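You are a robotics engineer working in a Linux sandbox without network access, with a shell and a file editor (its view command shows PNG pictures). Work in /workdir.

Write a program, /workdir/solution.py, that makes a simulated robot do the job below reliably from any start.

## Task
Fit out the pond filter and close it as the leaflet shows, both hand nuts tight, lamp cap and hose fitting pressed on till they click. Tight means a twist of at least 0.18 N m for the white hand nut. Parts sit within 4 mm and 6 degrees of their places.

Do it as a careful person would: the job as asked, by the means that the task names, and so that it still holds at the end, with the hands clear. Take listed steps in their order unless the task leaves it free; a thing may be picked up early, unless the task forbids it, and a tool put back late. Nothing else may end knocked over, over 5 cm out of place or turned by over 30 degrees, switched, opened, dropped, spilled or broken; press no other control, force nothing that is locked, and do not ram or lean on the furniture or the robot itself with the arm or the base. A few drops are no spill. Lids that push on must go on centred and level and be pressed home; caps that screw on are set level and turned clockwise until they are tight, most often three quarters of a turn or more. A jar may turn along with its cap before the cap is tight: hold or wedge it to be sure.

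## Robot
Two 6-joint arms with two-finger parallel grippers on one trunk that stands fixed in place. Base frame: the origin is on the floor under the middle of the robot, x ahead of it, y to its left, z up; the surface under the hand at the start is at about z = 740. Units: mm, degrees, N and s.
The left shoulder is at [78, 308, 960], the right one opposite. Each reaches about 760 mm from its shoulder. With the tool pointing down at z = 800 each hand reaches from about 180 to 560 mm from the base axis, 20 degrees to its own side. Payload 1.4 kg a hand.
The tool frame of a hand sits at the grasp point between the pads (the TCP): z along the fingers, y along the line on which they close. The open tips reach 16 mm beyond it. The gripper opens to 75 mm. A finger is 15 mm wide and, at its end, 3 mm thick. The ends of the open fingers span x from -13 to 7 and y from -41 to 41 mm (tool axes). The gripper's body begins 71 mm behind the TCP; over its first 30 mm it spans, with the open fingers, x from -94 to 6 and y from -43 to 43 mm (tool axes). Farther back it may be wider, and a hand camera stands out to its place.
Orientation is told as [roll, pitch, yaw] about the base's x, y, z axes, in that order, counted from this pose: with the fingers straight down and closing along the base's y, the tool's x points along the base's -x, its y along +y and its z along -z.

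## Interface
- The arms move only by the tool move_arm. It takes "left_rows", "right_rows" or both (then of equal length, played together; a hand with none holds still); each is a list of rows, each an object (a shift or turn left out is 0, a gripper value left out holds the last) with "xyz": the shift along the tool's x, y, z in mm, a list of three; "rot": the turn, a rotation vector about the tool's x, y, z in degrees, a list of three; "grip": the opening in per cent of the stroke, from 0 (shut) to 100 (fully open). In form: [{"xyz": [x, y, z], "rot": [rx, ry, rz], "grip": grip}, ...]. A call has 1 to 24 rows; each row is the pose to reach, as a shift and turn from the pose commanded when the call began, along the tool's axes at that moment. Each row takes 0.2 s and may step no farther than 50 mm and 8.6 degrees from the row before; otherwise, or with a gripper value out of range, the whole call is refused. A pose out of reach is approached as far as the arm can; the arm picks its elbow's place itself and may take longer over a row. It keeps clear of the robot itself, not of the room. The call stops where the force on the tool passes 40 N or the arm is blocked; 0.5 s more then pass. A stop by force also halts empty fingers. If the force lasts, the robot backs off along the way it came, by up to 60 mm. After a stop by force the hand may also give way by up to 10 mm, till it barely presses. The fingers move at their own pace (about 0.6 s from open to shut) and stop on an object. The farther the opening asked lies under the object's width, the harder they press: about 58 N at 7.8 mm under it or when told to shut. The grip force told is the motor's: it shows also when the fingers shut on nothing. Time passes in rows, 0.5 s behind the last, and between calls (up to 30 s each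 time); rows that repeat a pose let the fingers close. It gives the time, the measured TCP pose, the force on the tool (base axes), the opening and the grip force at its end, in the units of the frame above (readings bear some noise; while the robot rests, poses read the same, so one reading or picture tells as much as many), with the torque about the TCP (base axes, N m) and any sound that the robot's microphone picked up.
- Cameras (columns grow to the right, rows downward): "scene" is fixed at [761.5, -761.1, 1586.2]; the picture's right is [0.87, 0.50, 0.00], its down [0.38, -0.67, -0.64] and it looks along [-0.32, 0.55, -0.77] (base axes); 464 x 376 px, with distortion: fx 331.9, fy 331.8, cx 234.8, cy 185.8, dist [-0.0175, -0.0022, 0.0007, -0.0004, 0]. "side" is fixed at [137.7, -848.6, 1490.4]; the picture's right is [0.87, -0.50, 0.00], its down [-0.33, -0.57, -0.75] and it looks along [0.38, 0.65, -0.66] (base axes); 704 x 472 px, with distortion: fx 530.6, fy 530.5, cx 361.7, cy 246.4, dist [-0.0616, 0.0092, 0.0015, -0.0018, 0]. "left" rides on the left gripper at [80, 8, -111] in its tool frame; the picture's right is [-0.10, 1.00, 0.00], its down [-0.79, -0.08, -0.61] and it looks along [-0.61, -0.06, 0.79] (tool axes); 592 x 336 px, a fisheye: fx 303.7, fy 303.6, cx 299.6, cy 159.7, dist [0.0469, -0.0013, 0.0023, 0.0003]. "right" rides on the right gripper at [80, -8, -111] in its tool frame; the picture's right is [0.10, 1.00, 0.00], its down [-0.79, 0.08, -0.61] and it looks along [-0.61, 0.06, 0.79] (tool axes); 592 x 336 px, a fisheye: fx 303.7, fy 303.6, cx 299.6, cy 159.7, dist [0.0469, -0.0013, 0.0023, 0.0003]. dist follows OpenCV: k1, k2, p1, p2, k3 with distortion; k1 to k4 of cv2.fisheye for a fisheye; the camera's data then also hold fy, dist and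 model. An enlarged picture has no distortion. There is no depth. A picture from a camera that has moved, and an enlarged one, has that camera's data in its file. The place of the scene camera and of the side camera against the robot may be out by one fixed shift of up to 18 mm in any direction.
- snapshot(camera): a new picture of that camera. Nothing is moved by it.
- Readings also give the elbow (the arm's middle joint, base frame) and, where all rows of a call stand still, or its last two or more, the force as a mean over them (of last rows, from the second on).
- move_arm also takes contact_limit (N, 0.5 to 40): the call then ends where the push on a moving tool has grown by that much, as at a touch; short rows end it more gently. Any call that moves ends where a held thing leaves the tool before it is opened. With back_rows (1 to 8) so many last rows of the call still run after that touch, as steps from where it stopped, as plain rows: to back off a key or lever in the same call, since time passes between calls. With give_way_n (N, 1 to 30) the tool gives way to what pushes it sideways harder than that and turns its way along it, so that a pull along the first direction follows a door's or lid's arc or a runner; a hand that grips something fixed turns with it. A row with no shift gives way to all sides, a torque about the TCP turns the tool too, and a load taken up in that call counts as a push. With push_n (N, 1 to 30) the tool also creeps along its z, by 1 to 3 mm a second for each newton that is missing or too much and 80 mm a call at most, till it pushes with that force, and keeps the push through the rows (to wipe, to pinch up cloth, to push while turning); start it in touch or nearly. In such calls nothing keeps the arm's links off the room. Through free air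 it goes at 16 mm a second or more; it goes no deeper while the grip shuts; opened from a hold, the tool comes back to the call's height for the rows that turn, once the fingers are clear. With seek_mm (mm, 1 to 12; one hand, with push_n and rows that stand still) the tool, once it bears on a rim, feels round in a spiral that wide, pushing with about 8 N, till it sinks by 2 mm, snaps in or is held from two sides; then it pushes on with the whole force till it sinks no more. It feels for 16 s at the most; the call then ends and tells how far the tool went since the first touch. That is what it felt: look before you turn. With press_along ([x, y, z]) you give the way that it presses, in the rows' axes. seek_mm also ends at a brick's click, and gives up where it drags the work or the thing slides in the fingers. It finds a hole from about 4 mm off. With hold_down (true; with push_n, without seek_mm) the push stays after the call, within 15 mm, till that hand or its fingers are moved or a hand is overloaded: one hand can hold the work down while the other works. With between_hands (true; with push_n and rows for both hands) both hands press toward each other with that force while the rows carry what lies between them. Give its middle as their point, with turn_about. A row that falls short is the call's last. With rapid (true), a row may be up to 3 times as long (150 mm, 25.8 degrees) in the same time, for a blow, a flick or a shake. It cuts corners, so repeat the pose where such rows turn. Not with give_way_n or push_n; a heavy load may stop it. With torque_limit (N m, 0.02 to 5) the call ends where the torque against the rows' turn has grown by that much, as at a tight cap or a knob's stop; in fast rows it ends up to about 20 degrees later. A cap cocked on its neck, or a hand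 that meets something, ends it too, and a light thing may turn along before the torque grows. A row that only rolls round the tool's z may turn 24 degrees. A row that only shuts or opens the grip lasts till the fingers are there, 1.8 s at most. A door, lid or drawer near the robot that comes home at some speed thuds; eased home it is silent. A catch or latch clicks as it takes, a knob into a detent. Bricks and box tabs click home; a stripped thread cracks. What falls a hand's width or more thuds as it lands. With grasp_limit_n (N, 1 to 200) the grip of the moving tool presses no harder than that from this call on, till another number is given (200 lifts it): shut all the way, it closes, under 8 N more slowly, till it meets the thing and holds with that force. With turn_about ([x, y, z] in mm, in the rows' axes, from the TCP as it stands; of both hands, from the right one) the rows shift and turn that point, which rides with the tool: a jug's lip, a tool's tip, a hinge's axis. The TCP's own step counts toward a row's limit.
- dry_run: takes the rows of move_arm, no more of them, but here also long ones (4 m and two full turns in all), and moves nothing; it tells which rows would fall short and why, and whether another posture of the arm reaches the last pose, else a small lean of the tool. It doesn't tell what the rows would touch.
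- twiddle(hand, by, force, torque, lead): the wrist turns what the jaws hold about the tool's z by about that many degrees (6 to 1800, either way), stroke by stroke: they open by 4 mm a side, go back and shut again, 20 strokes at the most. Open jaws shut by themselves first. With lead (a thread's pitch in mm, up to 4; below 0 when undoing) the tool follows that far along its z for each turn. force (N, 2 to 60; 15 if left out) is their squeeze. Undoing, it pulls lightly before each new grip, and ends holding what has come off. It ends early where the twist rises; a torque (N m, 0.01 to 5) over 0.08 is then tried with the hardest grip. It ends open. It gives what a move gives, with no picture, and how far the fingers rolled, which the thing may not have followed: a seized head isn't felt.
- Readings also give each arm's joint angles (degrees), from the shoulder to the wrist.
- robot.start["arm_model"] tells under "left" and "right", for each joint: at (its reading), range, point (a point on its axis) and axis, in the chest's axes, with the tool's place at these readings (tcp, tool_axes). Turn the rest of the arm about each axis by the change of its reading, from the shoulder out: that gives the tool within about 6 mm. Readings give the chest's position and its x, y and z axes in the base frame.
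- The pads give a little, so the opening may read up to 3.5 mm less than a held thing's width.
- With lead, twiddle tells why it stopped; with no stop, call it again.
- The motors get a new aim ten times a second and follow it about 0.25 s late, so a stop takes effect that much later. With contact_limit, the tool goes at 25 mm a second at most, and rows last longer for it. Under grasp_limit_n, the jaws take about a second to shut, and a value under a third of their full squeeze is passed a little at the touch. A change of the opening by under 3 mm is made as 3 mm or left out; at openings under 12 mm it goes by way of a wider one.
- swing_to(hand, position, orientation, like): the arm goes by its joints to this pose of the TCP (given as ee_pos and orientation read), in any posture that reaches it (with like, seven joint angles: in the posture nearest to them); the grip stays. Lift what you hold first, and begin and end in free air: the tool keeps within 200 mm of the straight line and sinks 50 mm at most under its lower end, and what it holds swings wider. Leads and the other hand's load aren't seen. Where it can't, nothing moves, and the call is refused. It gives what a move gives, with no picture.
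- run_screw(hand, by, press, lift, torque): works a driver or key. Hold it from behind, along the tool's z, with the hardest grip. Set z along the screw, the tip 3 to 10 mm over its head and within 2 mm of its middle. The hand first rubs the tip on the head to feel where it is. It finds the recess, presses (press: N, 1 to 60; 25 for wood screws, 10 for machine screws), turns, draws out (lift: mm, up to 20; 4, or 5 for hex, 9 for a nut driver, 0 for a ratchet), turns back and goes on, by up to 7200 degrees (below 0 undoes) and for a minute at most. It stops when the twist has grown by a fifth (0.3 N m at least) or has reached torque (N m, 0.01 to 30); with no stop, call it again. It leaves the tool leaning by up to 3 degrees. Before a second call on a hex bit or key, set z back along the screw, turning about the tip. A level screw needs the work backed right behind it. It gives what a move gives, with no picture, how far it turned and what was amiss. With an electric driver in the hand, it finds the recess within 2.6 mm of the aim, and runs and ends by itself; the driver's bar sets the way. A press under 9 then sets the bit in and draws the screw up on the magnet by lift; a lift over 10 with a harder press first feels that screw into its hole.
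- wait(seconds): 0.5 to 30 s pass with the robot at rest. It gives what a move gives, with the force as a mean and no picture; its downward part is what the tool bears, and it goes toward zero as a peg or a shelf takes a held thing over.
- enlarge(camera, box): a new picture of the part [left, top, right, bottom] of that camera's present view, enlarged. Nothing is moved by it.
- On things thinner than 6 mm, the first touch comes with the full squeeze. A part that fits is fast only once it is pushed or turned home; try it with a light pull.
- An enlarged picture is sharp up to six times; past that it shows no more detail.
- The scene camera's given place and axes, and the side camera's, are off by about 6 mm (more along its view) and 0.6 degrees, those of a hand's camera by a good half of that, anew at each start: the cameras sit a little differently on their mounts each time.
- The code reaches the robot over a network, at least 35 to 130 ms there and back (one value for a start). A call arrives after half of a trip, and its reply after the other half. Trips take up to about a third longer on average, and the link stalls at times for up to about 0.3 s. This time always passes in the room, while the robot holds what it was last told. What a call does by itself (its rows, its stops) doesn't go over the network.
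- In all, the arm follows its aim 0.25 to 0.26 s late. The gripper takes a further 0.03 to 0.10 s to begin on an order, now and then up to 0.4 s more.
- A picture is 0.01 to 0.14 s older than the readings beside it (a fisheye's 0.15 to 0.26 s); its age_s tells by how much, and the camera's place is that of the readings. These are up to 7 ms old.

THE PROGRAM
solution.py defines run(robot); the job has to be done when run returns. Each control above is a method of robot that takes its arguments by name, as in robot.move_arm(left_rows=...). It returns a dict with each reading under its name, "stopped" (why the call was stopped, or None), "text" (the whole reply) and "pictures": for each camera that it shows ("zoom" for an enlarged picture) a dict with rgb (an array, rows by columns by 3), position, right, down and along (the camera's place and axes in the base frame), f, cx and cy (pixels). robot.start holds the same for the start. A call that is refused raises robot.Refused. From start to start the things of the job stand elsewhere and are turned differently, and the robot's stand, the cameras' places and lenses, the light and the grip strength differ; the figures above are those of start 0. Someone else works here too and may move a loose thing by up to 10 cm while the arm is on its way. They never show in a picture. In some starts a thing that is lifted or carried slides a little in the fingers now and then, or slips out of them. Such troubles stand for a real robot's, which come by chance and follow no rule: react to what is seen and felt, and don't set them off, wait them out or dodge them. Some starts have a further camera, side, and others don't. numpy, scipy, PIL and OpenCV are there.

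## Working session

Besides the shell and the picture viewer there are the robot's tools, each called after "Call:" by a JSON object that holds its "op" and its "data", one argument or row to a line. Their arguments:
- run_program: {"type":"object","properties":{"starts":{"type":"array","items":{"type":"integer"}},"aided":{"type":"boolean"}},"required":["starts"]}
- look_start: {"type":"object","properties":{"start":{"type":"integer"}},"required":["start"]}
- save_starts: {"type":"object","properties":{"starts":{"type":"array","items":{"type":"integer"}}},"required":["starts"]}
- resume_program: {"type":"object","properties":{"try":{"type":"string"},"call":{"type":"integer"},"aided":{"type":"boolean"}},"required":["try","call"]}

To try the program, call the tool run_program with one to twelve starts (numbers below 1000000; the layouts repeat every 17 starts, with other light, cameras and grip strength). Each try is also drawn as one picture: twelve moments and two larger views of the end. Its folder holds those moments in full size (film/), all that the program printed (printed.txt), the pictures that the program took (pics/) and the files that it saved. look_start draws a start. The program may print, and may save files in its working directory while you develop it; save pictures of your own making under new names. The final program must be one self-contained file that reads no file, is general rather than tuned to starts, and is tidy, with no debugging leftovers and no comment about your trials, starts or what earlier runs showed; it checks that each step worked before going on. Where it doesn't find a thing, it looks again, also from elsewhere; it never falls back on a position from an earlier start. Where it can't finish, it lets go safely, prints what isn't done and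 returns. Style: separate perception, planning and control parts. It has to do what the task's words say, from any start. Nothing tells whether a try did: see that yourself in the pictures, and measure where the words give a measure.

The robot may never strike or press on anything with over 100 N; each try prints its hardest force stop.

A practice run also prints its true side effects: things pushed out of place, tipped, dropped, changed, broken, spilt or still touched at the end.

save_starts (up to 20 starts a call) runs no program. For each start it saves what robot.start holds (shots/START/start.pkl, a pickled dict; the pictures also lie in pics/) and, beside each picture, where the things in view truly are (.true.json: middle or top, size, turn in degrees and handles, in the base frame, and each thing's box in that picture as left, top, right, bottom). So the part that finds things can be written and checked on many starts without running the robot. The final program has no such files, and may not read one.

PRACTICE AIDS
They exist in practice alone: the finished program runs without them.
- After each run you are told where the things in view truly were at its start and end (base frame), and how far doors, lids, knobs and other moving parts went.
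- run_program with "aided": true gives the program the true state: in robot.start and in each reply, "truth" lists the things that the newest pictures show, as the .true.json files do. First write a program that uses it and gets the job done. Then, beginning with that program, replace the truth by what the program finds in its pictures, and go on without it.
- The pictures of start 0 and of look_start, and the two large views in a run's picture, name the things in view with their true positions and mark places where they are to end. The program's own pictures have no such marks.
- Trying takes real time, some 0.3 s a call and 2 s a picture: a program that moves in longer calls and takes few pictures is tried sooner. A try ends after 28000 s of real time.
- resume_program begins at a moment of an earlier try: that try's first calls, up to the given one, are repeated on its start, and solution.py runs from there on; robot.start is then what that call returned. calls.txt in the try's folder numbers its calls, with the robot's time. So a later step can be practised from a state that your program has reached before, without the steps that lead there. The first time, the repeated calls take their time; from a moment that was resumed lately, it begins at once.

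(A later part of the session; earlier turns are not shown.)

```bash
cd /workdir; cat src/a_head.py src/a_kinematics.py src/b_solids.py src/c_robot.py
```

```text
"""Fits out the pond filter and closes it as its leaflet shows.

The file has four parts: the shapes of the things, perception (model fitting in pictures and a
filter that keeps the map and the arms' calibration), planning (grasps and free paths) and
control (the arms, and the steps of the job). Lengths are in mm, angles in radians.
"""
import collections
import copy
import functools
import itertools

import cv2
import numpy as np
from scipy.sparse.csgraph import dijkstra
from scipy.spatial import ConvexHull
from scipy.spatial.transform import Rotation

# ======================================================================================
# Geometry
# ======================================================================================

DEG = np.pi / 180
X, Y, Z = np.eye(3)
FINGERS_DOWN = np.diag([-1.0, 1.0, -1.0])


def rotation(vector):
    return cv2.Rodrigues(np.array(vector, float))[0]


def rotation_vector(matrix):
    return Rotation.from_matrix(matrix).as_rotvec()


def pose(place=(0, 0, 0), turn=None):
    result = np.eye(4)
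    result[:3, 3] = place
    if turn is not None:
        result[:3, :3] = turn
    return result


def upright(place, yaw=0.0):
    return pose(place, rotation(Z * yaw))


def inverse(frame):
    return pose(-frame[:3, :3].T @ frame[:3, 3], frame[:3, :3].T)


def apply(frame, points):
    return np.asarray(points) @ frame[:3, :3].T + frame[:3, 3]


def shifted(frame, shift):
    return pose(frame[:3, 3] + shift, frame[:3, :3])


def nudged(frame, step):
    """The frame, shifted and turned by a six-vector along its own axes."""
    return frame @ pose(step[:3], rotation(step[3:]))


def step_between(start, end):
    relative = inverse(start) @ end
    return np.r_[relative[:3, 3], rotation_vector(relative[:3, :3])]


def blend(start, end, share):
    turn = rotation_vector(start[:3, :3].T @ end[:3, :3])
    return pose(start[:3, 3] + share * (end[:3, 3] - start[:3, 3]), start[:3, :3] @ rotation(share * turn))


def adjoint(frame):
    """Maps a small step along the frame's axes to the same step along its parent's axes."""
    result = np.kron(np.eye(2), frame[:3, :3])
    result[:3, 3:] = np.cross(frame[:3, 3], frame[:3, :3].T).T
    return result


def unit(vectors):
    return vectors / np.maximum(np.linalg.norm(vectors, axis=-1, keepdims=True), 1e-9)


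def yaw_of(frame):
    return np.arctan2(frame[1, 0], frame[0, 0])


def angle_between(a, b):
    return np.arccos(np.clip(unit(a) @ unit(b), -1, 1))


def tool_pose(place, yaw, tilt=0.0):
    """A hand that heads along yaw, its fingers tilted from straight down toward that heading."""
    return pose(place, rotation(Z * yaw) @ rotation(-Y * tilt) @ FINGERS_DOWN)


def spread(lengths, angles):
    """Covariance of a step, from standard deviations in mm and in degrees."""
    return np.diag(np.r_[np.broadcast_to(lengths, 3), np.broadcast_to(angles, 3) * DEG] ** 2)


def turns(axis, angles):
    """Rotation matrices about one axis, for an array of angles."""
    cross = np.cross(np.eye(3), axis)
    angles = np.asarray(angles)[..., None, None]
    return np.eye(3) + np.sin(angles) * cross + (1 - np.cos(angles)) * (cross @ cross)


def wrapped(angles):
    return (angles + np.pi) % (2 * np.pi) - np.pi


class Chain:
    """An arm's kinematics. Its angles count from the posture with the upper arm up and the hand ahead."""

    ZERO = np.array([0, 0, 90, 0, 90, 0]) * DEG
    AXES = np.array([Z, Y, Y, Y, Z, X])
    TOOL = np.column_stack([-Z, Y, X])
    LEAST_BEND = 14 * DEG

    def __init__(self, model, chest):
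        ranges = np.array(model["range"]) * DEG
        self.used = np.flatnonzero(ranges[:, 1] > ranges[:, 0])
        motion, points, axes = np.eye(4), [], []
        for joint, zero in zip(self.used, self.ZERO):
            point, axis = np.add(model["point"][joint], chest), unit(np.array(model["axis"][joint]))
            points.append(apply(motion, point))
            axes.append(motion[:3, :3] @ axis)
            motion = motion @ pose(point, rotation(axis * (zero - model["at"][joint] * DEG))) @ pose(-point)
        self.signs = np.sign((axes * self.AXES).sum(1))
        self.base = np.r_[points[0][:2], points[1][2]]
        wrist = (points[4][0], 0, points[5][2])
        path = [self.base, *points[1:4], wrist, wrist, apply(motion, np.add(model["tcp"], chest))]
        self.links = np.diff(path, axis=0) * [1, 0, 1]
        self.upper, self.fore = (complex(link[0], link[2]) for link in self.links[1:3])
        self.limits = np.sort((ranges[self.used] - self.ZERO[:, None]) * self.signs[:, None], axis=1)
        self.limits[2, 0] = self.LEAST_BEND - np.angle(self.upper / self.fore)

    def frames(self, angles):
        """The frames of the six joints and of the tool, for one posture or for many."""
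        angles = np.asarray(angles)
        result = np.zeros(angles.shape[:-1] + (7, 4, 4))
        result[..., 3, 3] = 1
        turn, place = np.eye(3), self.base
        for joint in range(6):
            turn = turn @ turns(self.AXES[joint], angles[..., joint])
            result[..., joint, :3, :3], result[..., joint, :3, 3] = turn, place
            place = place + turn @ self.links[joint]
        result[..., 6, :3, :3], result[..., 6, :3, 3] = turn @ self.TOOL, place
        return result

    def tool(self, angles):
        return self.frames(angles)[..., 6, :, :]

    def jacobian(self, angles):
        """The tool's step along its own axes for each joint's turn."""
        frames = self.frames(angles)
        axes = np.einsum("jab,jb->ja", frames[:6, :3, :3], self.AXES)
        shifts = np.cross(axes, frames[6, :3, 3] - frames[:6, :3, 3])
        return np.vstack([(shifts @ frames[6, :3, :3]).T, (axes @ frames[6, :3, :3]).T])

    def levers(self, angles, point):
        """How fast a point of the tool rises with each joint's turn."""
        frames = self.frames(angles)
        axes = np.einsum("jab,jb->ja", frames[:6, :3, :3], self.AXES)
        return np.cross(axes, apply(frames[6], point) - frames[:6, :3, 3])[:, 2]

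    def solve(self, tools):
        """The posture, elbow up, for one tool pose or for many. Check it with room()."""
        hand = tools[..., :3, :3] @ self.TOOL.T
        wrist = tools[..., :3, 3] - hand @ self.links[5] - self.base
        heading = np.arctan2(wrist[..., 1], wrist[..., 0])
        hand = turns(Z, -heading) @ hand
        pitch = np.arctan2(-hand[..., 2, 0], hand[..., 0, 0])
        reach = (np.hypot(wrist[..., 0], wrist[..., 1]) - self.links[0, 0] + 1j * wrist[..., 2]
                 - self.links[3, 0] * np.exp(-1j * pitch))
        cosine = (abs(reach) ** 2 - abs(self.upper) ** 2 - abs(self.fore) ** 2) / (2 * abs(self.upper * self.fore))
        elbow = np.arccos(np.clip(cosine, -1, 1)) - np.angle(self.upper / self.fore)
        shoulder = np.angle((self.upper + self.fore * np.exp(-1j * elbow)) / reach)
        return np.stack([heading, shoulder, elbow, wrapped(pitch - shoulder - elbow),
                         np.arcsin(np.clip(hand[..., 1, 0], -1, 1)), np.arctan2(-hand[..., 1, 2], hand[..., 1, 1])], -1)

    def room(self, angles):
        """The angle by which the posture keeps clear of the joints' limits."""
        return np.minimum(angles - self.limits[:, 0], self.limits[:, 1] - angles).min(-1)

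    def read(self, joint_readings, tool):
        """The posture that agrees best with the rounded readings of the joints and of the tool."""
        angles = (np.array(joint_readings)[self.used] * DEG - self.ZERO) * self.signs
        weights = 1 / np.r_[[0.08] * 3, [0.06 * DEG] * 3]
        rows = np.vstack([self.jacobian(angles) * weights[:, None], np.eye(6) / (0.05 * DEG)])
        misses = np.r_[step_between(self.tool(angles), tool) * weights, np.zeros(6)]
        return angles + np.linalg.lstsq(rows, misses, rcond=None)[0]


# ======================================================================================
# Shapes
# ======================================================================================

EDGE_SPACING = 1.5


class Solid:
    """A convex piece of one material, with points along those edges that a camera may see."""

    frame = np.eye(4)

    def __init__(self, corners, material, lines=(), sharp=True):
        self.corners = np.array(corners, float)
        self.material = material
        self.sharp = sharp
        hull = ConvexHull(self.corners)
        planes, self.volume = np.unique(hull.equations.round(6), axis=0), hull.volume
        self.normals, self.offsets = planes[:, :3], -planes[:, 3]
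        self.centre = (self.corners.min(0) + self.corners.max(0)) / 2
        self.radius = np.linalg.norm(self.corners - self.centre, axis=1).max()
        self.lines = [self.along(*line) for line in lines]

    @staticmethod
    def along(start, end):
        count = max(2, int(np.linalg.norm(end - start) / EDGE_SPACING))
        shares = (np.arange(count)[:, None] + 0.5) / count
        return np.c_[start + shares * (end - start), np.tile((end - start) / count, (count, 1))]

    def moved(self, frame):
        other, turn = copy.copy(self), frame[:3, :3].T
        other.corners, other.centre = apply(frame, self.corners), apply(frame, self.centre)
        other.normals, other.frame = self.normals @ turn, frame @ self.frame
        other.offsets = self.offsets + other.normals @ frame[:3, 3]
        other.lines = [np.c_[apply(frame, line[:, :3]), line[:, 3:] @ turn] for line in self.lines]
        return other

    def edges(self, eye):
        """Rows of a point and the way to the next point."""
        return self.lines

    def distance(self, points):
        return (points @ self.normals.T - self.offsets).max(-1)


class Box(Solid):
    def __init__(self, xs, ys, zs, material, frame=np.eye(4), sharp=True):
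        self.low, self.high = np.sort(np.array([xs, ys, zs], float)).T
        self.frame = frame
        corners = np.array(list(itertools.product(xs, ys, zs)), float)
        pairs = [apply(frame, pair) for pair in itertools.combinations(corners, 2) if (pair[0] != pair[1]).sum() == 1]
        super().__init__(apply(frame, corners), material, pairs, sharp)

    def distance(self, points):
        points = apply(inverse(self.frame), points)
        beyond = np.maximum(self.low - points, points - self.high)
        return np.linalg.norm(np.maximum(beyond, 0), axis=-1) + np.minimum(beyond.max(-1), 0)


class Round(Solid):
    """A cylinder or a cone's frustum about the z of its frame."""

    def __init__(self, radii, zs, material, frame=np.eye(4), sharp=True):
        self.radii, self.zs, self.frame = np.broadcast_to(radii, 2).astype(float), zs, frame
        super().__init__(np.vstack([self.circle(r, z, 24)[:, :3] for r, z in zip(self.radii, zs)]), material,
                         sharp=sharp)
        self.lines = [self.circle(r, z, max(16, int(2 * np.pi * r / EDGE_SPACING))) for r, z in zip(self.radii, zs)]

    def circle(self, radius, z, count):
        angles = np.arange(count) * 2 * np.pi / count
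        out = np.c_[np.cos(angles), np.sin(angles), np.zeros(count)] * radius
        return np.c_[apply(self.frame, out + Z * z), np.cross(Z, out) @ self.frame[:3, :3].T * 2 * np.pi / count]

    def edges(self, eye):
        eye = apply(inverse(self.frame), eye)
        radius_at_eye = self.radii[0] + np.diff(self.radii)[0] * (eye[2] - self.zs[0]) / np.diff(self.zs)[0]
        cosine = radius_at_eye / max(np.hypot(*eye[:2]), 1e-6)
        outline = []
        for side in (-1, 1) if abs(cosine) < 1 else ():
            angle = np.arctan2(eye[1], eye[0]) + side * np.arccos(cosine)
            ends = [(r * np.cos(angle), r * np.sin(angle), z) for r, z in zip(self.radii, self.zs)]
            outline.append(self.along(*apply(self.frame, ends)))
        return self.lines + outline

    def distance(self, points):
        local = apply(inverse(self.frame), points)
        out = np.hypot(local[..., 0], local[..., 1]) - self.radii.max()
        up = np.maximum(self.zs[0] - local[..., 2], local[..., 2] - self.zs[1])
        return np.hypot(np.maximum(out, 0), np.maximum(up, 0)) + np.minimum(np.maximum(out, up), 0)


class Shape:
    """Solids that move as one. Marks are seen, like print or the mouth of a hole, but not felt."""

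    def __init__(self, solids, marks=()):
        self.solids, self.marks = list(solids), list(marks)
        self.seen = self.solids + self.marks
        self.corners = np.vstack([solid.corners for solid in self.solids])
        self.low, self.high = self.corners.min(0), self.corners.max(0)
        self.centre = (self.low + self.high) / 2
        self.radius = np.linalg.norm(self.corners - self.centre, axis=1).max()

    def edges(self, eye):
        return np.vstack([line for solid in self.seen if solid.sharp for line in solid.edges(eye)])

    def distance(self, points):
        return np.min([solid.distance(points) for solid in self.solids], axis=0)

    def joined(self, other, frame):
        return Shape(self.solids + [solid.moved(frame) for solid in other.solids],
                     self.marks + [mark.moved(frame) for mark in other.marks])

    def cloud(self):
        """Points spread over its surface."""
        axes = [np.linspace(low, high, int((high - low) / 16) + 2) for low, high in zip(self.low, self.high)]
        points = np.stack(np.meshgrid(*axes), -1).reshape(-1, 3)
        corners = np.vstack([solid.corners[::3 if len(solid.corners) > 8 else 1] for solid in self.solids])
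        return np.vstack([points[abs(self.distance(points)) < 2], corners])

    def weight_centre(self):
        return np.average([solid.centre for solid in self.solids], axis=0, weights=[s.volume for s in self.solids])

    def rests(self):
        """The poses, standing first, in which it can lie on a top when it is tipped about its y."""
        profile, centre = self.corners[:, ::2], self.weight_centre[::2]
        hull, result = ConvexHull(profile), [np.eye(4)]
        for ends, (x, z, offset) in sorted(zip(hull.simplices, hull.equations), key=lambda side: side[1][1]):
            along = (profile[ends] - centre) @ [z, -x]
            if x > -1e-6 and z > -0.5 and min(along.max(), -along.min()) > max(2, -0.1 * (centre @ [x, z] + offset)):
                result.append(pose(-offset * Z, rotation(Y * np.arctan2(x, -z))))
        return result


def at(x, y=0.0):
    return pose((x, y, 0))


def both(half):
    return -half, half


def mouth(radius, z, frame=np.eye(4)):
    return Round(radius, (z - 0.05, z + 0.05), "any", frame)


# The finger's profile in the tool's axes: z, thickness, and x of its slanted edge.
FINGER = ((16, 2, -5), (13, 2.5, -8), (0, 4.5, -19), (-16, 8.2, -34), (-34, 16, -46), (-50, 22.7, -75), (-62, 24, -94))
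FINGER_BACK = 7.0
STROKE = 75.0
HAND_WEIGHT_AT = (-40, 0, -130)
PAD_MIDDLE = np.array([-2.0, 0.0, 6.0])


@functools.lru_cache(maxsize=64)
def hand_shape(opening):
    solids = [Box((-94, 9), both(42), (-95, -62), "hand", sharp=False),
              Round(29, (-200, -95), "hand", at(-44), sharp=False),
              Box((-15, 68), both(9), (-128, -118), "hand", sharp=False),
              Box((68, 102), both(22), (-138, -100), "hand", sharp=False)]
    for side in (-1, 1):
        rings = []
        for z, thickness, front in FINGER:
            back, inner = min(FINGER_BACK, 21.6 - z), side * (opening / 2 + 0.1)
            rings.append(np.array([(back, inner, z), (back, inner + side * thickness, z),
                                   (front, inner + side * thickness, z), (front, inner + side * 1.2 * (z < 0), z)]))
        for lower, upper in zip(rings, rings[1:]):
            lines = [(lower[1], upper[1]), (lower[3], upper[3])] if upper[0, 2] > -60 else []
            tip = [(lower[0], lower[1]), (lower[0], lower[3])] if lower is rings[0] else []
            solids.append(Solid(np.vstack([lower, upper]), "hand", lines + tip))
        solids.append(Box((-94, 9), (side * opening / 2, side * (opening / 2 + 25)), (-74, -60), "hand", sharp=False))
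    return Shape(solids)


@functools.lru_cache(maxsize=64)
def hand_balls(opening):
    """Rows of a centre and a radius, in the tool's axes, that together fill the hand."""
    balls = [(x, y, -80, 16) for x in (-80, -56, -32, -6) for y in (-28, 0, 28)]
    balls += [(-44, 0, z, 31) for z in (-108, -135)] + [(-80, 0, -102, 18)]
    balls += [(87, y, -120, 17) for y in both(7)] + [(x, 0, -122, 11) for x in (0, 20, 40, 60)]
    levels, thicknesses, fronts = np.array(FINGER[::-1], float).T
    for z, count in ((14.5, 3), (9, 4), (2, 5), (-6, 5), (-16, 5), (-27, 4), (-40, 4), (-59, 5)):
        radius = np.interp(z, levels, thicknesses) / 2 + 0.3
        for x in np.linspace(np.interp(z, levels, fronts) + radius, FINGER_BACK - radius + 0.5, count):
            balls += [(x, y, z, radius) for y in both(opening / 2 + radius)]
    return np.array(balls, float)


def rod(start, end, radius, material):
    way = np.subtract(end, start)
    across = unit(np.cross(way, Y))
    frame = pose(start, np.column_stack([across, np.cross(unit(way), across), unit(way)]))
    return Round(radius, (0, np.linalg.norm(way)), material, frame, sharp=False)


# By the number of the joint that carries them: the arm's links as seen, and balls that fill them.
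LINK_SHAPES = {1: Shape([rod((0, 0, -30), (0, 0, 300), 38, "any")]),
               2: Shape([rod((-20, 0, 55), (275, 0, 60), 36, "any")]),
               3: Shape([rod((-10, 0, 0), (60, 0, 0), 34, "hand"), rod((74, 0, -30), (74, 0, 98), 34, "hand")])}
LINK_BALLS = {1: np.array([(0, 0, z, 48) for z in (140, 200, 264)], float),
              2: np.array([(x, 0, 60, 42) for x in (20, 65, 110, 155, 200, 245)], float),
              3: np.array([(74, 0, 0, 42), (74, 0, 68, 45)], float)}
TRUNK = Shape([Box((-100, 162), both(420), (793, 857), "hand", sharp=False),
               Round(45, (857, 1700), "hand", sharp=False)]
              + [Round(55, (857, 965), "hand", at(60, y), sharp=False) for y in both(300)])
```

```bash
cd /workdir; cat src/c_things.py
```

```text
TABLE_Z, TABLE_SIZE = 740.0, np.array([712.0, 1218.0])
FLOOR, RIM, LID_TOP, STUD_TOP = 9.0, 108.0, 113.0, 128.0
STUD_X, INLET_X, OUTLET_X, ROW_Y = 142.0, -95.0, 84.0, 45.0
DIVIDER_XS = (-64.0, 41.0)
PAD_XS = (-44.5, -11.5, 21.5)
ALONG_X = rotation(Y * 90 * DEG)


def tank_shape():
    solids = [Box(both(125), both(75), (5, FLOOR), "tank"),
              Round(13.4, (125, 151), "black", pose((0, 0, 31), ALONG_X))]
    marks = [Box(both(75), (-75.1, -75), (32, 63), "label"), Round(10.4, (FLOOR, 21), "grey", at(OUTLET_X))]
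    marks += [Round(4.1, (FLOOR, 36), "grey", at(INLET_X, y)) for y in (-ROW_Y, 0, ROW_Y)]
    for side in (-1, 1):
        solids += [Box(both(125), (70 * side, 75 * side), (5, 102.4), "tank"),
                   Box((120 * side, 125 * side), both(75), (5, 102.4), "tank"),
                   Box(both(120), (70 * side, 79.3 * side), (102.4, RIM), "tank"),
                   Box((120 * side, 156 * side), both(79.3), (102.4, RIM), "tank"),
                   Round(3.85, (RIM, STUD_TOP), "steel", at(STUD_X * side))]
        marks += [Box((x + gap - 1.5, x + gap + 1.5), (64 * side, 70 * side), (FLOOR, 97), "tank", sharp=False)
                  for x in DIVIDER_XS for gap in both(4)]
        marks += [Box((x - 2.5, x + 2.5), (64 * side, 70 * side), (FLOOR, 81), "tank", sharp=False) for x in (-28, 5)]
        marks += [Round(24, (FLOOR, 20), "tank", at(OUTLET_X, ROW_Y * side), sharp=False)]
    return Shape(solids, marks)


def lid_shape():
    return Shape([Box(both(156), both(79), (0, 5), "lid"),
                  Box(both(45), both(7.3), (5, 28.5), "lid"),
                  Round(15, (5, 12.2), "yellow", at(INLET_X)),
                  Round(16, (5, 16), "purple", at(OUTLET_X))],
                 [mouth(10.5, 12.2, at(INLET_X)), mouth(12.5, 16, at(OUTLET_X))]
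                 + [mouth(5, 5, at(x)) for x in both(STUD_X)])


def divider_shape(colour, slits):
    return Shape([Box(both(2), both(68.8), (0, 87.8), colour)],
                 [Box(both(2.1), both(52), slits, "any", sharp=False)])


def pad_shape(colour):
    return Shape([Box(both(12.7), both(68), (0, 3.5), "dark"),
                  Box(both(12.8), both(67.8), (3.5, 68.4), colour),
                  Box(both(4.8), both(68.2), (68.4, 72), "dark"),
                  Box(both(4.7), both(19.6), (72, 93), colour + " tab")])


def brush_shape():
    return Shape([Round(18.6, (0, 66), "black"), Round(13, (66, 69.3), "dark", sharp=False),
                  Round(7.55, (69.3, 90.7), "white")])


def cartridge_shape(colour):
    return Shape([Round(21, (0, 8.3), colour), Round(20.7, (8.3, 62), "any", sharp=False),
                  Round(21, (62, 67), colour), Round(8, (67, 90.6), colour)])


def standpipe_shape():
    return Shape([Round(14.9, (0, 87.3), "pipe")], [mouth(10.8, 87.3)])


def lamp_shape():
    return Shape([Round(7, (0, 81.6), "glass"), Round(12, (81.6, 105), "white")])


def nut_shape():
    return Shape([Round(8.4, (0, 6.6), "any"), Round(14.5, (6.6, 18.1), "white")], [mouth(3.4, 18.1)])


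def cap_shape():
    return Shape([Round(19.9, (0, 30), "purple"), Round((19.9, 17.9), (30, 32), "purple")])


def fitting_shape():
    return Shape([Round(9.8, (0, 12), "yellow"), Round(16.7, (12, 18), "yellow"), Round(10.7, (18, 47.8), "yellow")],
                 [mouth(6.9, 0), mouth(6.9, 47.8)])


def rack_shape():
    rails = [Box((x + 2.7 * side, x + 10 * side), both(49.8), (7.7, 29.7), "rack") for x in both(22) for side in (-1, 1)]
    return Shape([Box(both(36), (-128, 72), (0, 7.7), "rack"), Round(12.8, (7.7, 33.4), "rack", at(0, -110))] + rails)


def leaflet_shape():
    board = pose((0, 0, 3), rotation(Y * 30 * DEG))
    return Shape([Box((0, 188), both(208.5), (0, 3), "label"), Box((0, 3), both(208.5), (0, 301), "label", board)],
                 [Box((-0.1, 0), both(199), (10, 268), "any", board, sharp=False)])


def table_shape():
    """The table, with its origin on the middle of its top, its two posts and the fence to its left."""
    posts = [Box((295, 356), (545 * side, 609 * side), (0, 1200), "any", sharp=False) for side in (-1, 1)]
    fence = Box((-900, 900), (680, 720), (-700, 1200), "any", sharp=False)
    return Shape([Box(*map(both, TABLE_SIZE / 2), (-30, 0), "wood"), fence] + posts)


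BARE_TABLE = Shape([Box((190, 800), both(500), (TABLE_Z - 30, TABLE_Z), "wood", sharp=False)])


# Where the fingers may close on a part: along the y of a frame. With the part's width there and a cost.
Hold = collections.namedtuple("Hold", "frame width cost")


class Part:
    """A kind of thing. Its symmetry is the number of turns about its z that leave it the same (0: any)."""

    def __init__(self, shape, symmetry=1, holds=(), squeeze=40, weight=0.4, yaws=None):
        self.weight = weight
        self.shape, self.symmetry, self.holds, self.squeeze, self.yaws = shape, symmetry, holds, squeeze, yaws
        self.twins = np.array([upright((0, 0, 0), yaw) for yaw in np.arange(0, 360, 360 / (symmetry or 24)) * DEG])

    def has_heading(self, frame):
        return self.symmetry > 0 or abs(frame[2, 2]) < 0.9

    def distinct_yaws(self, rest, step=10):
        if self.yaws is not None or not self.has_heading(rest):
            return np.zeros(1) if self.yaws is None else self.yaws
        return np.arange(0, 360 / (self.symmetry if abs(rest[2, 2]) > 0.9 else 1), step) * DEG


def on_axis(*rows):
    return [Hold(pose(Z * z), width, cost) for z, width, cost in rows]


def job_parts():
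    """The things of the job, in the order in which they are best searched for."""
    across = 90 * DEG
    tab = [Hold(upright((0, 0, 85), across), 10, 0), Hold(pose((0, 0, 85)), 40, 1.5)]
    edge = [Hold(upright((0, y, 78), across), 4, abs(y) / 25) for y in (-30, 0, 30)]
    handle = [Hold(upright((x, 0, 19), yaw), 15, abs(x) / 12) for x in (-18, 0, 18) for yaw in (0, np.pi)]
    cage = on_axis((82, 16, 0), (52, 42, 1.5))
    ends = [Hold(pose((0, 0, 24), rotation(X * across)), 48, 2)]
    brush = Part(brush_shape(), 0, on_axis((83, 15, 0)))
    nut = Part(nut_shape(), 0, on_axis((15.5, 29, 0), (18, 29, 0.7)))
    return {"table": Part(table_shape()), "tank": Part(tank_shape()), "lid": Part(lid_shape(), 1, handle, 58, 2.2),
            "leaflet": Part(leaflet_shape(), yaws=np.arange(-25, 26, 5) * DEG),
            **{colour + " pad": Part(pad_shape(colour), 2, tab) for colour in ("blue", "red", "green")},
            **{colour + " cartridge": Part(cartridge_shape(colour), 0, cage) for colour in ("orange", "purple")},
            "rack": Part(rack_shape()), "yellow divider": Part(divider_shape("yellow", (6, 42)), 2, edge),
            "white divider": Part(divider_shape("white", (44, 80)), 2, edge),
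            "lamp": Part(lamp_shape(), 0, on_axis((104.5, 24, 0))),
            "brush 1": brush, "brush 2": brush, "brush 3": brush,
            "standpipe": Part(standpipe_shape(), 0, on_axis((78, 30, 0), (55, 30, 1), (33, 30, 1), (10, 30, 1))),
            "lamp cap": Part(cap_shape(), 0, on_axis((20, 40, 0), (13, 40, 0.5))),
            "hose fitting": Part(fitting_shape(), 0, on_axis((33, 22, 0), (15, 34, 1), (4, 20, 1)) + ends),
            "nut 1": nut, "nut 2": nut}


IN_RACK = {"yellow divider": (-22, 0, 7.7), "white divider": (22, 0, 7.7), "lamp": (0, -110, 7.7)}
```

```bash
cd /workdir; cat src/c_robot.py >/dev/null; cat src/d_vision.py src/e_filter.py
```

```text
# ======================================================================================
# Perception: pictures and model fitting
# ======================================================================================

# Colour of a face that looks up, beside wood of the colour given; the least and the most of that
# brightness that the material shows; how far its hue strays.
MATERIALS = {
    "any": ((128, 128, 128), 1e-3, 1e3, 10.0),
    "wood": ((164, 145, 123), 0.45, 1.35, 0.025),
    "tank": ((128, 148, 138), 0.17, 1.25, 0.03),
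    "lid": ((78, 92, 83), 0.4, 1.45, 0.03),
    "label": ((228, 226, 220), 0.45, 1.35, 0.035),
    "steel": ((240, 242, 246), 0.33, 1.3, 0.04),
    "grey": ((160, 163, 162), 0.4, 1.3, 0.04),
    "pipe": ((162, 166, 168), 0.3, 1.15, 0.03),
    "white": ((246, 244, 241), 0.42, 1.3, 0.035),
    "glass": ((205, 208, 223), 0.5, 1.3, 0.035),
    "black": ((31, 32, 35), 0.03, 1.7, 0.1),
    "dark": ((83, 84, 86), 0.3, 1.35, 0.04),
    "hand": ((92, 91, 92), 0.2, 1.7, 0.04),
    "yellow": ((245, 208, 85), 0.33, 1.2, 0.06),
    "orange": ((224, 131, 70), 0.4, 1.3, 0.06),
    "purple": ((116, 88, 152), 0.35, 1.5, 0.06),
    "red": ((174, 66, 60), 0.25, 1.3, 0.08),
    "green": ((72, 130, 81), 0.22, 1.35, 0.07),
    "blue": ((57, 90, 157), 0.3, 1.35, 0.07),
    "red tab": ((202, 104, 97), 0.4, 1.3, 0.08),
    "green tab": ((109, 165, 116), 0.4, 1.3, 0.06),
    "blue tab": ((93, 125, 187), 0.4, 1.3, 0.06),
    "rack": ((100, 80, 66), 0.3, 1.4, 0.055),
}
MATERIAL_INDEX = {name: index for index, name in enumerate(MATERIALS)}
COLOURS, DIMMEST, BRIGHTEST, HUE_SPREAD = (np.array(column, np.float32) for column in zip(*MATERIALS.values()))
ANY, HAND = MATERIAL_INDEX["any"], MATERIAL_INDEX["hand"]


def likeness(colours, materials):
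    """How well colours fit materials, from 0 to 1, whatever the shade."""
    wanted = COLOURS[materials]
    level = (colours * wanted).sum(-1) / (wanted * wanted).sum(-1)
    stray = ((colours - level[..., None] * wanted) ** 2).sum(-1)
    stray /= 16 + HUE_SPREAD[materials] ** 2 * (colours * colours).sum(-1)
    level = np.maximum(level, 1e-3)
    beyond = np.log(np.maximum(1, np.maximum(DIMMEST[materials] / level, level / BRIGHTEST[materials])))
    return 1 / (1 + stray / 3 + (beyond / 0.25) ** 2) ** 2


def shaded(materials, normals):
    return COLOURS[materials] * (0.62 + 0.38 * np.clip(normals[:, 2:], -0.5, 1))


def cast(bodies, origin, directions):
    """Depth, material, normal and body number of what each ray meets first."""
    count = len(directions)
    depth, material = np.full(count, np.inf), np.full(count, ANY)
    normal, owner = np.zeros((count, 3)), np.full(count, -1)
    for number, (shape, frame) in enumerate(bodies):
        eye, rays = apply(inverse(frame), origin), directions @ frame[:3, :3]
        middle = shape.centre - eye
        near = np.flatnonzero(middle @ middle - (rays @ middle) ** 2 < (shape.radius + 1) ** 2)
        rays = rays[near]
        for solid in shape.seen if len(near) else ():
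            middle = solid.centre - eye
            some = np.flatnonzero(middle @ middle - (rays @ middle) ** 2 < solid.radius ** 2)
            if not len(some):
                continue
            slope = rays[some] @ solid.normals.T + 1e-12
            reach = (solid.offsets - solid.normals @ eye) / slope
            entries = np.where(slope < 0, reach, -np.inf)
            entry, which = entries.max(1), near[some]
            hit = (entry > 0) & (entry < np.where(slope > 0, reach, np.inf).min(1)) & (entry < depth[which])
            which = which[hit]
            depth[which], material[which], owner[which] = entry[hit], MATERIAL_INDEX[solid.material], number
            normal[which] = solid.normals[entries[hit].argmax(1)] @ frame[:3, :3].T
    return depth, material, normal, owner


class Picture:
    """A picture without distortion. Its frame is the best guess of where the camera truly was."""

    def __init__(self, data):
        self.raw = data["rgb"]
        self.rgb = self.raw.astype(np.float32)
        self.size = np.array(self.raw.shape[1::-1])
        self.focal, self.middle = data["f"], np.array([data["cx"], data["cy"]])
        left, _, right = np.linalg.svd(np.column_stack([data["right"], data["down"], data["along"]]))
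        self.told = pose(data["position"], left @ right)
        self.camera = Unknown(self.told, None)

    @property
    def frame(self):
        return self.camera.value

    def pixels(self, local):
        return local[..., :2] / np.maximum(local[..., 2:], 1.0) * self.focal + self.middle

    def project(self, points):
        return self.pixels(apply(inverse(self.frame), points))

    def rays(self, pixels):
        return unit(np.c_[(pixels - self.middle) / self.focal, np.ones(len(pixels))]) @ self.frame[:3, :3].T

    def shows(self, pixels, margin=2):
        return ((pixels >= margin) & (pixels <= self.size - 1 - margin)).all(-1)

    def cast(self, bodies, pixels):
        return cast(bodies, self.frame[:3, 3], self.rays(pixels))

    def sample(self, image, pixels):
        """The image's values at a two-dimensional array of pixels."""
        return cv2.remap(image, pixels.astype(np.float32), None, cv2.INTER_LINEAR, borderMode=cv2.BORDER_REPLICATE)

    def grid(self, count):
        shares = (np.arange(count) + 0.5) / count
        return np.stack(np.meshgrid(shares, shares), -1).reshape(-1, 2) * self.size

    def balance(self, bodies):
        """Takes out exposure and colour cast by comparing the picture with what it should show."""
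        pixels = self.grid(28)
        _, material, normal, _ = self.cast(bodies, pixels)
        seen = self.sample(cv2.blur(self.raw, (5, 5)), pixels[None])[0].astype(float)
        usable = np.isin(material, [MATERIAL_INDEX[name] for name in ("wood", "tank", "lid")])
        usable &= (normal[:, 2] > 0.7) & (seen.max(1) < 250) & (seen.min(1) > 8)
        if usable.sum() < 12:
            return
        ratios = np.log(COLOURS[material[usable]] / seen[usable])
        casts = ratios - ratios.mean(1, keepdims=True)
        support = (np.linalg.norm(casts[:, None] - casts, axis=2) < 0.05).sum(1)
        support = support * np.exp(-(casts ** 2).sum(1) / 0.06)
        agreeing = np.linalg.norm(casts - casts[support.argmax()], axis=1) < 0.07
        gain = np.median(casts[agreeing], axis=0) + np.percentile(ratios[agreeing].mean(1), 35)
        self.rgb = np.minimum(self.raw * np.exp(gain).astype(np.float32), 300)


def fisheye_box(lens, camera, points, most=340):
    """The part of a hand camera's view that shows the points, or as many of them as a box so wide can."""
    local = apply(inverse(camera), points)
    off_axis = np.arctan2(np.hypot(local[:, 0], local[:, 1]), local[:, 2])
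    bent = off_axis * (1 + sum(k * off_axis ** (2 * power + 2) for power, k in enumerate(lens["dist"])))
    size = np.array(lens["rgb"].shape[1::-1])
    pixels = np.clip(unit(local[:, :2]) * bent[:, None] * lens["f"] + (lens["cx"], lens["cy"]), 0, size)
    half = np.clip(np.ptp(pixels, axis=0) / 2 + 10, 45, most / 2)
    middle = np.clip((pixels.min(0) + pixels.max(0)) / 2, np.minimum(half, size / 2), np.maximum(size - half, size / 2))
    return np.clip(np.r_[middle - half, middle + half], 0, np.r_[size, size]).astype(int).tolist()


class Outline:
    """The edges of one body that a picture should show, with what lies to either side of them."""

    def __init__(self, picture, shape, frame, others, spacing=5.0, most=500):
        self.picture = picture
        view = inverse(picture.frame) @ frame
        edges = shape.edges(inverse(view)[:3, 3])
        local = apply(view, edges[:, :3])
        pixels = picture.pixels(local)
        way = picture.pixels(local + 0.1 * edges[:, 3:] @ view[:3, :3].T) - pixels
        keep = np.flatnonzero(picture.shows(pixels, 4) & (local[:, 2] > 30))
        run = np.cumsum(np.minimum(10 * np.linalg.norm(way[keep], axis=1), 4 * spacing))
        spacing = max(spacing, run[-1] / (4 * most)) if len(run) else spacing
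        keep = keep[np.flatnonzero(np.diff(run // spacing, prepend=-1))]
        pixels, across = pixels[keep], unit(way[keep]) @ [[0, 1], [-1, 0]]
        distance = np.linalg.norm(local[keep], axis=1)
        aside = across * np.maximum(1.5, 0.5 * picture.focal / distance)[:, None]
        hits = picture.cast([(shape, frame)] + others, np.vstack([pixels - aside, pixels + aside, pixels]))
        depth, material, normal, owner = (part.reshape(3, len(keep), *part.shape[1:]) for part in hits)
        crease = (normal[0] * normal[1]).sum(1) < 0.7
        visible = (depth[2] > distance - 1.2) & (owner[:2] == 0).any(0)
        visible &= ~((owner[:2] != 0) & (depth[:2] < distance - 3)).any(0)
        visible &= (material[0] != material[1]) | (crease & (material[0] != ANY))
        self.points, self.across = edges[keep[visible], :3], across[visible]
        self.materials = material[:2, visible]
        shades = [shaded(material[side, visible], normal[side, visible]).sum(1) for side in (0, 1)]
        self.brightening = np.log(shades[1] / shades[0]) * (self.materials != ANY).all(0)
        self.view = view

    def pixels(self, view):
        return self.picture.pixels(apply(view, self.points))

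    def motion(self, view):
        """How a step of the body moves the points in the picture: points by 2 by 6."""
        local = apply(view, self.points)
        slopes = np.zeros((len(local), 2, 3))
        slopes[:, 0, 0] = slopes[:, 1, 1] = 1
        slopes[:, :, 2] = -local[:, :2] / local[:, 2:]
        slopes = (slopes * (self.picture.focal / local[:, 2, None, None])) @ view[:3, :3]
        return np.concatenate([slopes, np.cross(self.points[:, None], slopes)], axis=2)

    def candidates(self, reach):
        """Along each point's normal: the offsets of the likeliest edges, and their weights."""
        picture = self.picture
        offsets = np.arange(-reach - 3, reach + 3.1, 0.5)
        line = self.pixels(self.view)[:, None] + offsets[:, None] * self.across[:, None]
        along = self.across[:, None, ::-1] * [1, -1]
        profile = np.mean([picture.sample(picture.rgb, line + k * along) for k in (-1.5, -0.5, 0.5, 1.5)], axis=0)
        profile = cv2.GaussianBlur(profile, (5, 1), 1.0)
        slope = np.linalg.norm(profile[:, 2:] - profile[:, :-2], axis=2)
        before, here, after = slope[:, 4:-6], slope[:, 5:-5], slope[:, 6:-4]
        sides = profile[:, 1:-11], profile[:, 11:-1]
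        levels = [side.sum(2) + 25 for side in sides]
        strength = (here / (0.012 * (levels[0] + levels[1]) / 2 + 0.8)) ** 2
        weight = strength / (strength + 1.5) * ((here > before) & (here >= after))
        for side, material in zip(sides, self.materials):
            weight *= 0.08 + 0.92 * likeness(side, material[:, None]) ** 0.5
        crossed = [likeness(side, material[:, None]) for side, material in zip(sides[::-1], self.materials)]
        distinct = (self.materials[0] != self.materials[1])[:, None]
        for fit, material in zip(crossed, self.materials):
            weight *= 1 - 0.4 * fit * distinct * (material != ANY)[:, None]
        wrong = (np.abs(self.brightening) > 0.3)[:, None] & (self.brightening[:, None] * (levels[1] - levels[0]) < 0)
        weight *= np.where(wrong, np.where(distinct, 0.5, 0.1), 1)
        place = offsets[6:-6] + 0.25 * np.clip((before - after) / (before + after - 2 * here - 1e-6), -1, 1)
        best = np.argsort(-weight, axis=1)[:, :6]
        return np.take_along_axis(place, best, 1), np.take_along_axis(weight, best, 1)

    def region_search(self, covariance, rng):
        """The step within the covariance at which the colours to both sides of the edges fit best."""
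        picture = self.picture
        useful = np.flatnonzero(self.materials[0] != self.materials[1])
        if len(useful) < 8:
            return np.zeros(6)
        useful = useful[np.linspace(0, len(useful) - 1, min(120, len(useful))).astype(int)]
        start, motion = self.pixels(self.view)[useful], self.motion(self.view)[useful]
        materials, across = self.materials[:, useful], self.across[useful]
        maps = {index: likeness(picture.rgb[::2, ::2], index) * (index != ANY) for index in np.unique(materials)}
        size = np.linalg.svd(start - start.mean(0), compute_uv=False)[1] / len(start) ** 0.5
        information = np.linalg.inv(covariance + 1e-10 * np.eye(6))
        steps = rng.multivariate_normal(np.zeros(6), 1.5 * covariance, 1500)
        for stage, share in enumerate((0.35, 0.25, 0.15, 0.1, 0.05)):
            gap = float(np.clip(share * size, 2, 12))
            pixels = start + np.einsum("pij,sj->spi", motion, steps)
            score = -0.002 * np.einsum("si,ij,sj->s", steps, information, steps)
            for index, image in maps.items():
                image = cv2.GaussianBlur(image.astype(np.float32), (0, 0), gap / 4)
                for side, sign in ((0, -1), (1, 1)):
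                    own = materials[side] == index
                    if own.any() and index != ANY:
                        inner, outer = (picture.sample(image, (pixels[:, own] + s * gap * across[own]) / 2)
                                        for s in (sign, -sign))
                        score += (inner - outer).sum(1) / len(useful)
            elite = steps[np.argsort(-score)[:30]]
            noise = rng.multivariate_normal(np.zeros(6), covariance * (0.3 * 0.55 ** stage) ** 2, 570)
            steps = np.vstack([elite, elite[rng.integers(0, 30, 570)] + noise])
        return elite[:5].mean(0)


class Fit:
    """A body's pose as one picture shows it: the frame, its information and the edges' support."""

    def __init__(self, picture, shape, frame, covariance, others):
        self.frame, self.information, self.gradient = frame, np.zeros((6, 6)), np.zeros(6)
        self.support, self.count = 0.0, 0
        rng = np.random.default_rng(0)
        prior = np.linalg.inv(covariance + 1e-10 * np.eye(6))
        for stage in range(4):
            outline = Outline(picture, shape, self.frame, others)
            if len(outline.points) < 10:
                self.support = 0.0
                return
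            slopes = np.einsum("pi,pij->pj", outline.across, outline.motion(outline.view))
            if stage == 0:
                doubt = np.sqrt(np.mean(np.einsum("pi,ij,pj->p", slopes, covariance, slopes)))
                if doubt > 3.5:
                    self.frame = nudged(frame, outline.region_search(covariance, rng))
                continue
            reach = int(np.clip(3 * doubt + 2, 4, 14)) if stage == 1 else 4
            offsets, weights = outline.candidates(reach)
            gone = step_between(frame, self.frame)
            step = self.settle(slopes, offsets, weights, prior, gone, reach if stage == 1 else 0, rng)
            self.frame = nudged(self.frame, step)
        self.outline, self.count = outline, len(slopes)

    def settle(self, slopes, offsets, weights, prior, gone, reach, rng):
        """The step that brings the most edge points onto candidates, from several beginnings."""
        worth = min(1.0, 60 / len(slopes))
        steps = np.zeros((1, 6))
        if reach:
            room = np.linalg.inv(prior + slopes.T @ slopes / len(slopes) * (3 / reach) ** 2)
            steps = np.vstack([steps, rng.multivariate_normal(np.zeros(6), room, 11)])
        for width in ([reach / 3, reach / 4, 2, 1.5] if reach else []) + [1.2, 1.0, 0.8, 0.7, 0.6, 0.6]:
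            misses = offsets - (steps @ slopes.T)[..., None]
            shares = weights * np.exp(-0.5 * (misses / width) ** 2)
            totals = shares.sum(2)
            trust = totals / (totals + 0.08) * worth / width ** 2
            pull = (shares * misses).sum(2) / (totals + 1e-9)
            information = np.einsum("sp,pi,pj->sij", trust, slopes, slopes, optimize=True)
            gradient = (trust * pull) @ slopes
            steps = steps + np.linalg.solve(information + prior, (gradient - (steps + gone) @ prior)[..., None])[..., 0]
        whole = steps + gone
        best = np.argmax(worth * np.log(totals + 0.08).sum(1) - 0.5 * np.einsum("si,ij,sj->s", whole, prior, whole))
        self.information, self.gradient = information[best], prior @ whole[best]
        near = (weights * np.exp(-0.5 * (misses[best] / 1.2) ** 2)).max(1)
        self.support = float(np.minimum(near / 0.3, 1).mean())
        self.misses, self.trust = pull[best], trust[best] * width ** 2 / worth
        return steps[best]


# ======================================================================================
# Perception: the filter
# ======================================================================================

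STATE_SIZE = 330


class Estimate:
    """A frame, and the step that it takes for each change of the filter's state."""

    def __init__(self, frame, slopes=None):
        self.frame = frame
        self.slopes = np.zeros((6, STATE_SIZE)) if slopes is None else slopes

    def __matmul__(self, other):
        return Estimate(self.frame @ other.frame, adjoint(inverse(other.frame)) @ self.slopes + other.slopes)

    def inverse(self):
        return Estimate(inverse(self.frame), -adjoint(self.frame) @ self.slopes)


class Unknown:
    """A frame or a vector that the filter estimates."""

    def __init__(self, value, span):
        self.value, self.span = value, span

    def estimate(self):
        result = Estimate(self.value)
        result.slopes[:, self.span] = np.eye(6)
        return result

    def correct(self, change):
        own = change[self.span]
        self.value = nudged(self.value, own) if self.value.ndim == 2 else self.value + own


class Filter:
    """An extended Kalman filter over poses and calibration."""

    def __init__(self):
        self.covariance = np.zeros((STATE_SIZE, STATE_SIZE))
        self.unknowns = []

    def add(self, value, covariance):
        first = self.unknowns[-1].span.stop if self.unknowns else 0
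        self.unknowns.append(Unknown(value, slice(first, first + len(covariance))))
        self.loosen(self.unknowns[-1].span, covariance)
        return self.unknowns[-1]

    def doubt(self, estimate):
        return estimate.slopes @ self.covariance @ estimate.slopes.T

    def loosen(self, span, covariance):
        self.covariance[span, span] += covariance

    def fade(self, span, share):
        self.covariance[span] *= share
        self.covariance[:, span] *= share

    def assign(self, unknown, estimate):
        shared, own = estimate.slopes @ self.covariance, self.doubt(estimate)
        self.covariance[unknown.span], self.covariance[:, unknown.span] = shared, shared.T
        self.covariance[unknown.span, unknown.span] = own
        unknown.value = estimate.frame

    def update(self, estimate, information, gradient, noise):
        """Takes in a fit of the estimate that was made with its doubt and this noise as the prior."""
        shared = estimate.slopes @ self.covariance
        weight = np.linalg.solve(np.eye(6) + information @ (shared @ estimate.slopes.T + noise), information)
        self.covariance -= shared.T @ (weight + weight.T) @ shared / 2
        for unknown in self.unknowns:
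            unknown.correct(gradient @ shared)


class Limb:
    """Where an arm truly is: its readings, corrected for each joint's offset, sag, play and drift."""

    DRIFT = 0.15 * DEG

    def __init__(self, name, start, kalman):
        self.name, self.filter = name, kalman
        self.chain = Chain(start["arm_model"][name], np.round(start["chest position"]))
        self.angles, self.play = None, np.zeros(6)
        deviations = np.r_[[2.0] * 6, [0.4] * 6, [0.1] * 6, [self.DRIFT / DEG] * 6] * DEG
        self.errors = kalman.add(np.zeros(24), np.diag(deviations ** 2))
        self.read(start)
        told = inverse(self.chain.tool(self.angles)) @ Picture(start["pictures"][name]).told
        self.mount = kalman.add(told, spread(3, 0.3))

    def read(self, reply):
        turn = Rotation.from_euler("xyz", reply[self.name + "_orientation"], degrees=True).as_matrix()
        told = pose(reply[self.name + "_ee_pos"], turn @ FINGERS_DOWN)
        self.move_to(self.chain.read(reply[self.name + "_joint angles"], told))
        self.opening = reply[self.name + "_gripper_width"]

    def move_to(self, angles):
        if self.angles is not None:
            travel = angles - self.angles
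            self.play = np.clip(self.play + travel / (0.15 * DEG), -1, 1)
            self.shake(np.exp(-(np.linalg.norm(travel) / (40 * DEG)) ** 0.6))
        self.angles = angles

    def shake(self, kept=0.3):
        """Forgets some of the drift, as after a move or a push."""
        drift = slice(self.errors.span.stop - 6, self.errors.span.stop)
        self.errors.value[-6:] *= kept
        self.filter.fade(drift, kept)
        self.filter.loosen(drift, np.eye(6) * self.DRIFT ** 2 * (1 - kept ** 2))

    def error_terms(self, angles):
        load = self.chain.levers(angles, HAND_WEIGHT_AT) / 300
        return np.hstack([np.eye(6), np.diag(load), np.diag(self.play), np.eye(6)])

    def true_angles(self, readings=None):
        readings = self.angles if readings is None else readings
        return readings + self.error_terms(readings) @ self.errors.value

    def readings_for(self, angles):
        guess = angles - self.errors.value[:6]
        return angles - self.error_terms(guess) @ self.errors.value

    def room(self, postures):
        return self.chain.room(postures - self.errors.value[:6])

    def estimate(self):
        angles = self.true_angles()
        result = Estimate(self.chain.tool(angles))
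        result.slopes[:, self.errors.span] = self.chain.jacobian(angles) @ self.error_terms(self.angles)
        return result

    @property
    def frame(self):
        return self.chain.tool(self.true_angles())

    def bodies(self, posture=None):
        frames = self.chain.frames(self.true_angles() if posture is None else posture)
        return [(hand_shape(round(self.opening * 2) / 2), frames[6])] + [(LINK_SHAPES[k], frames[k]) for k in LINK_SHAPES]
```

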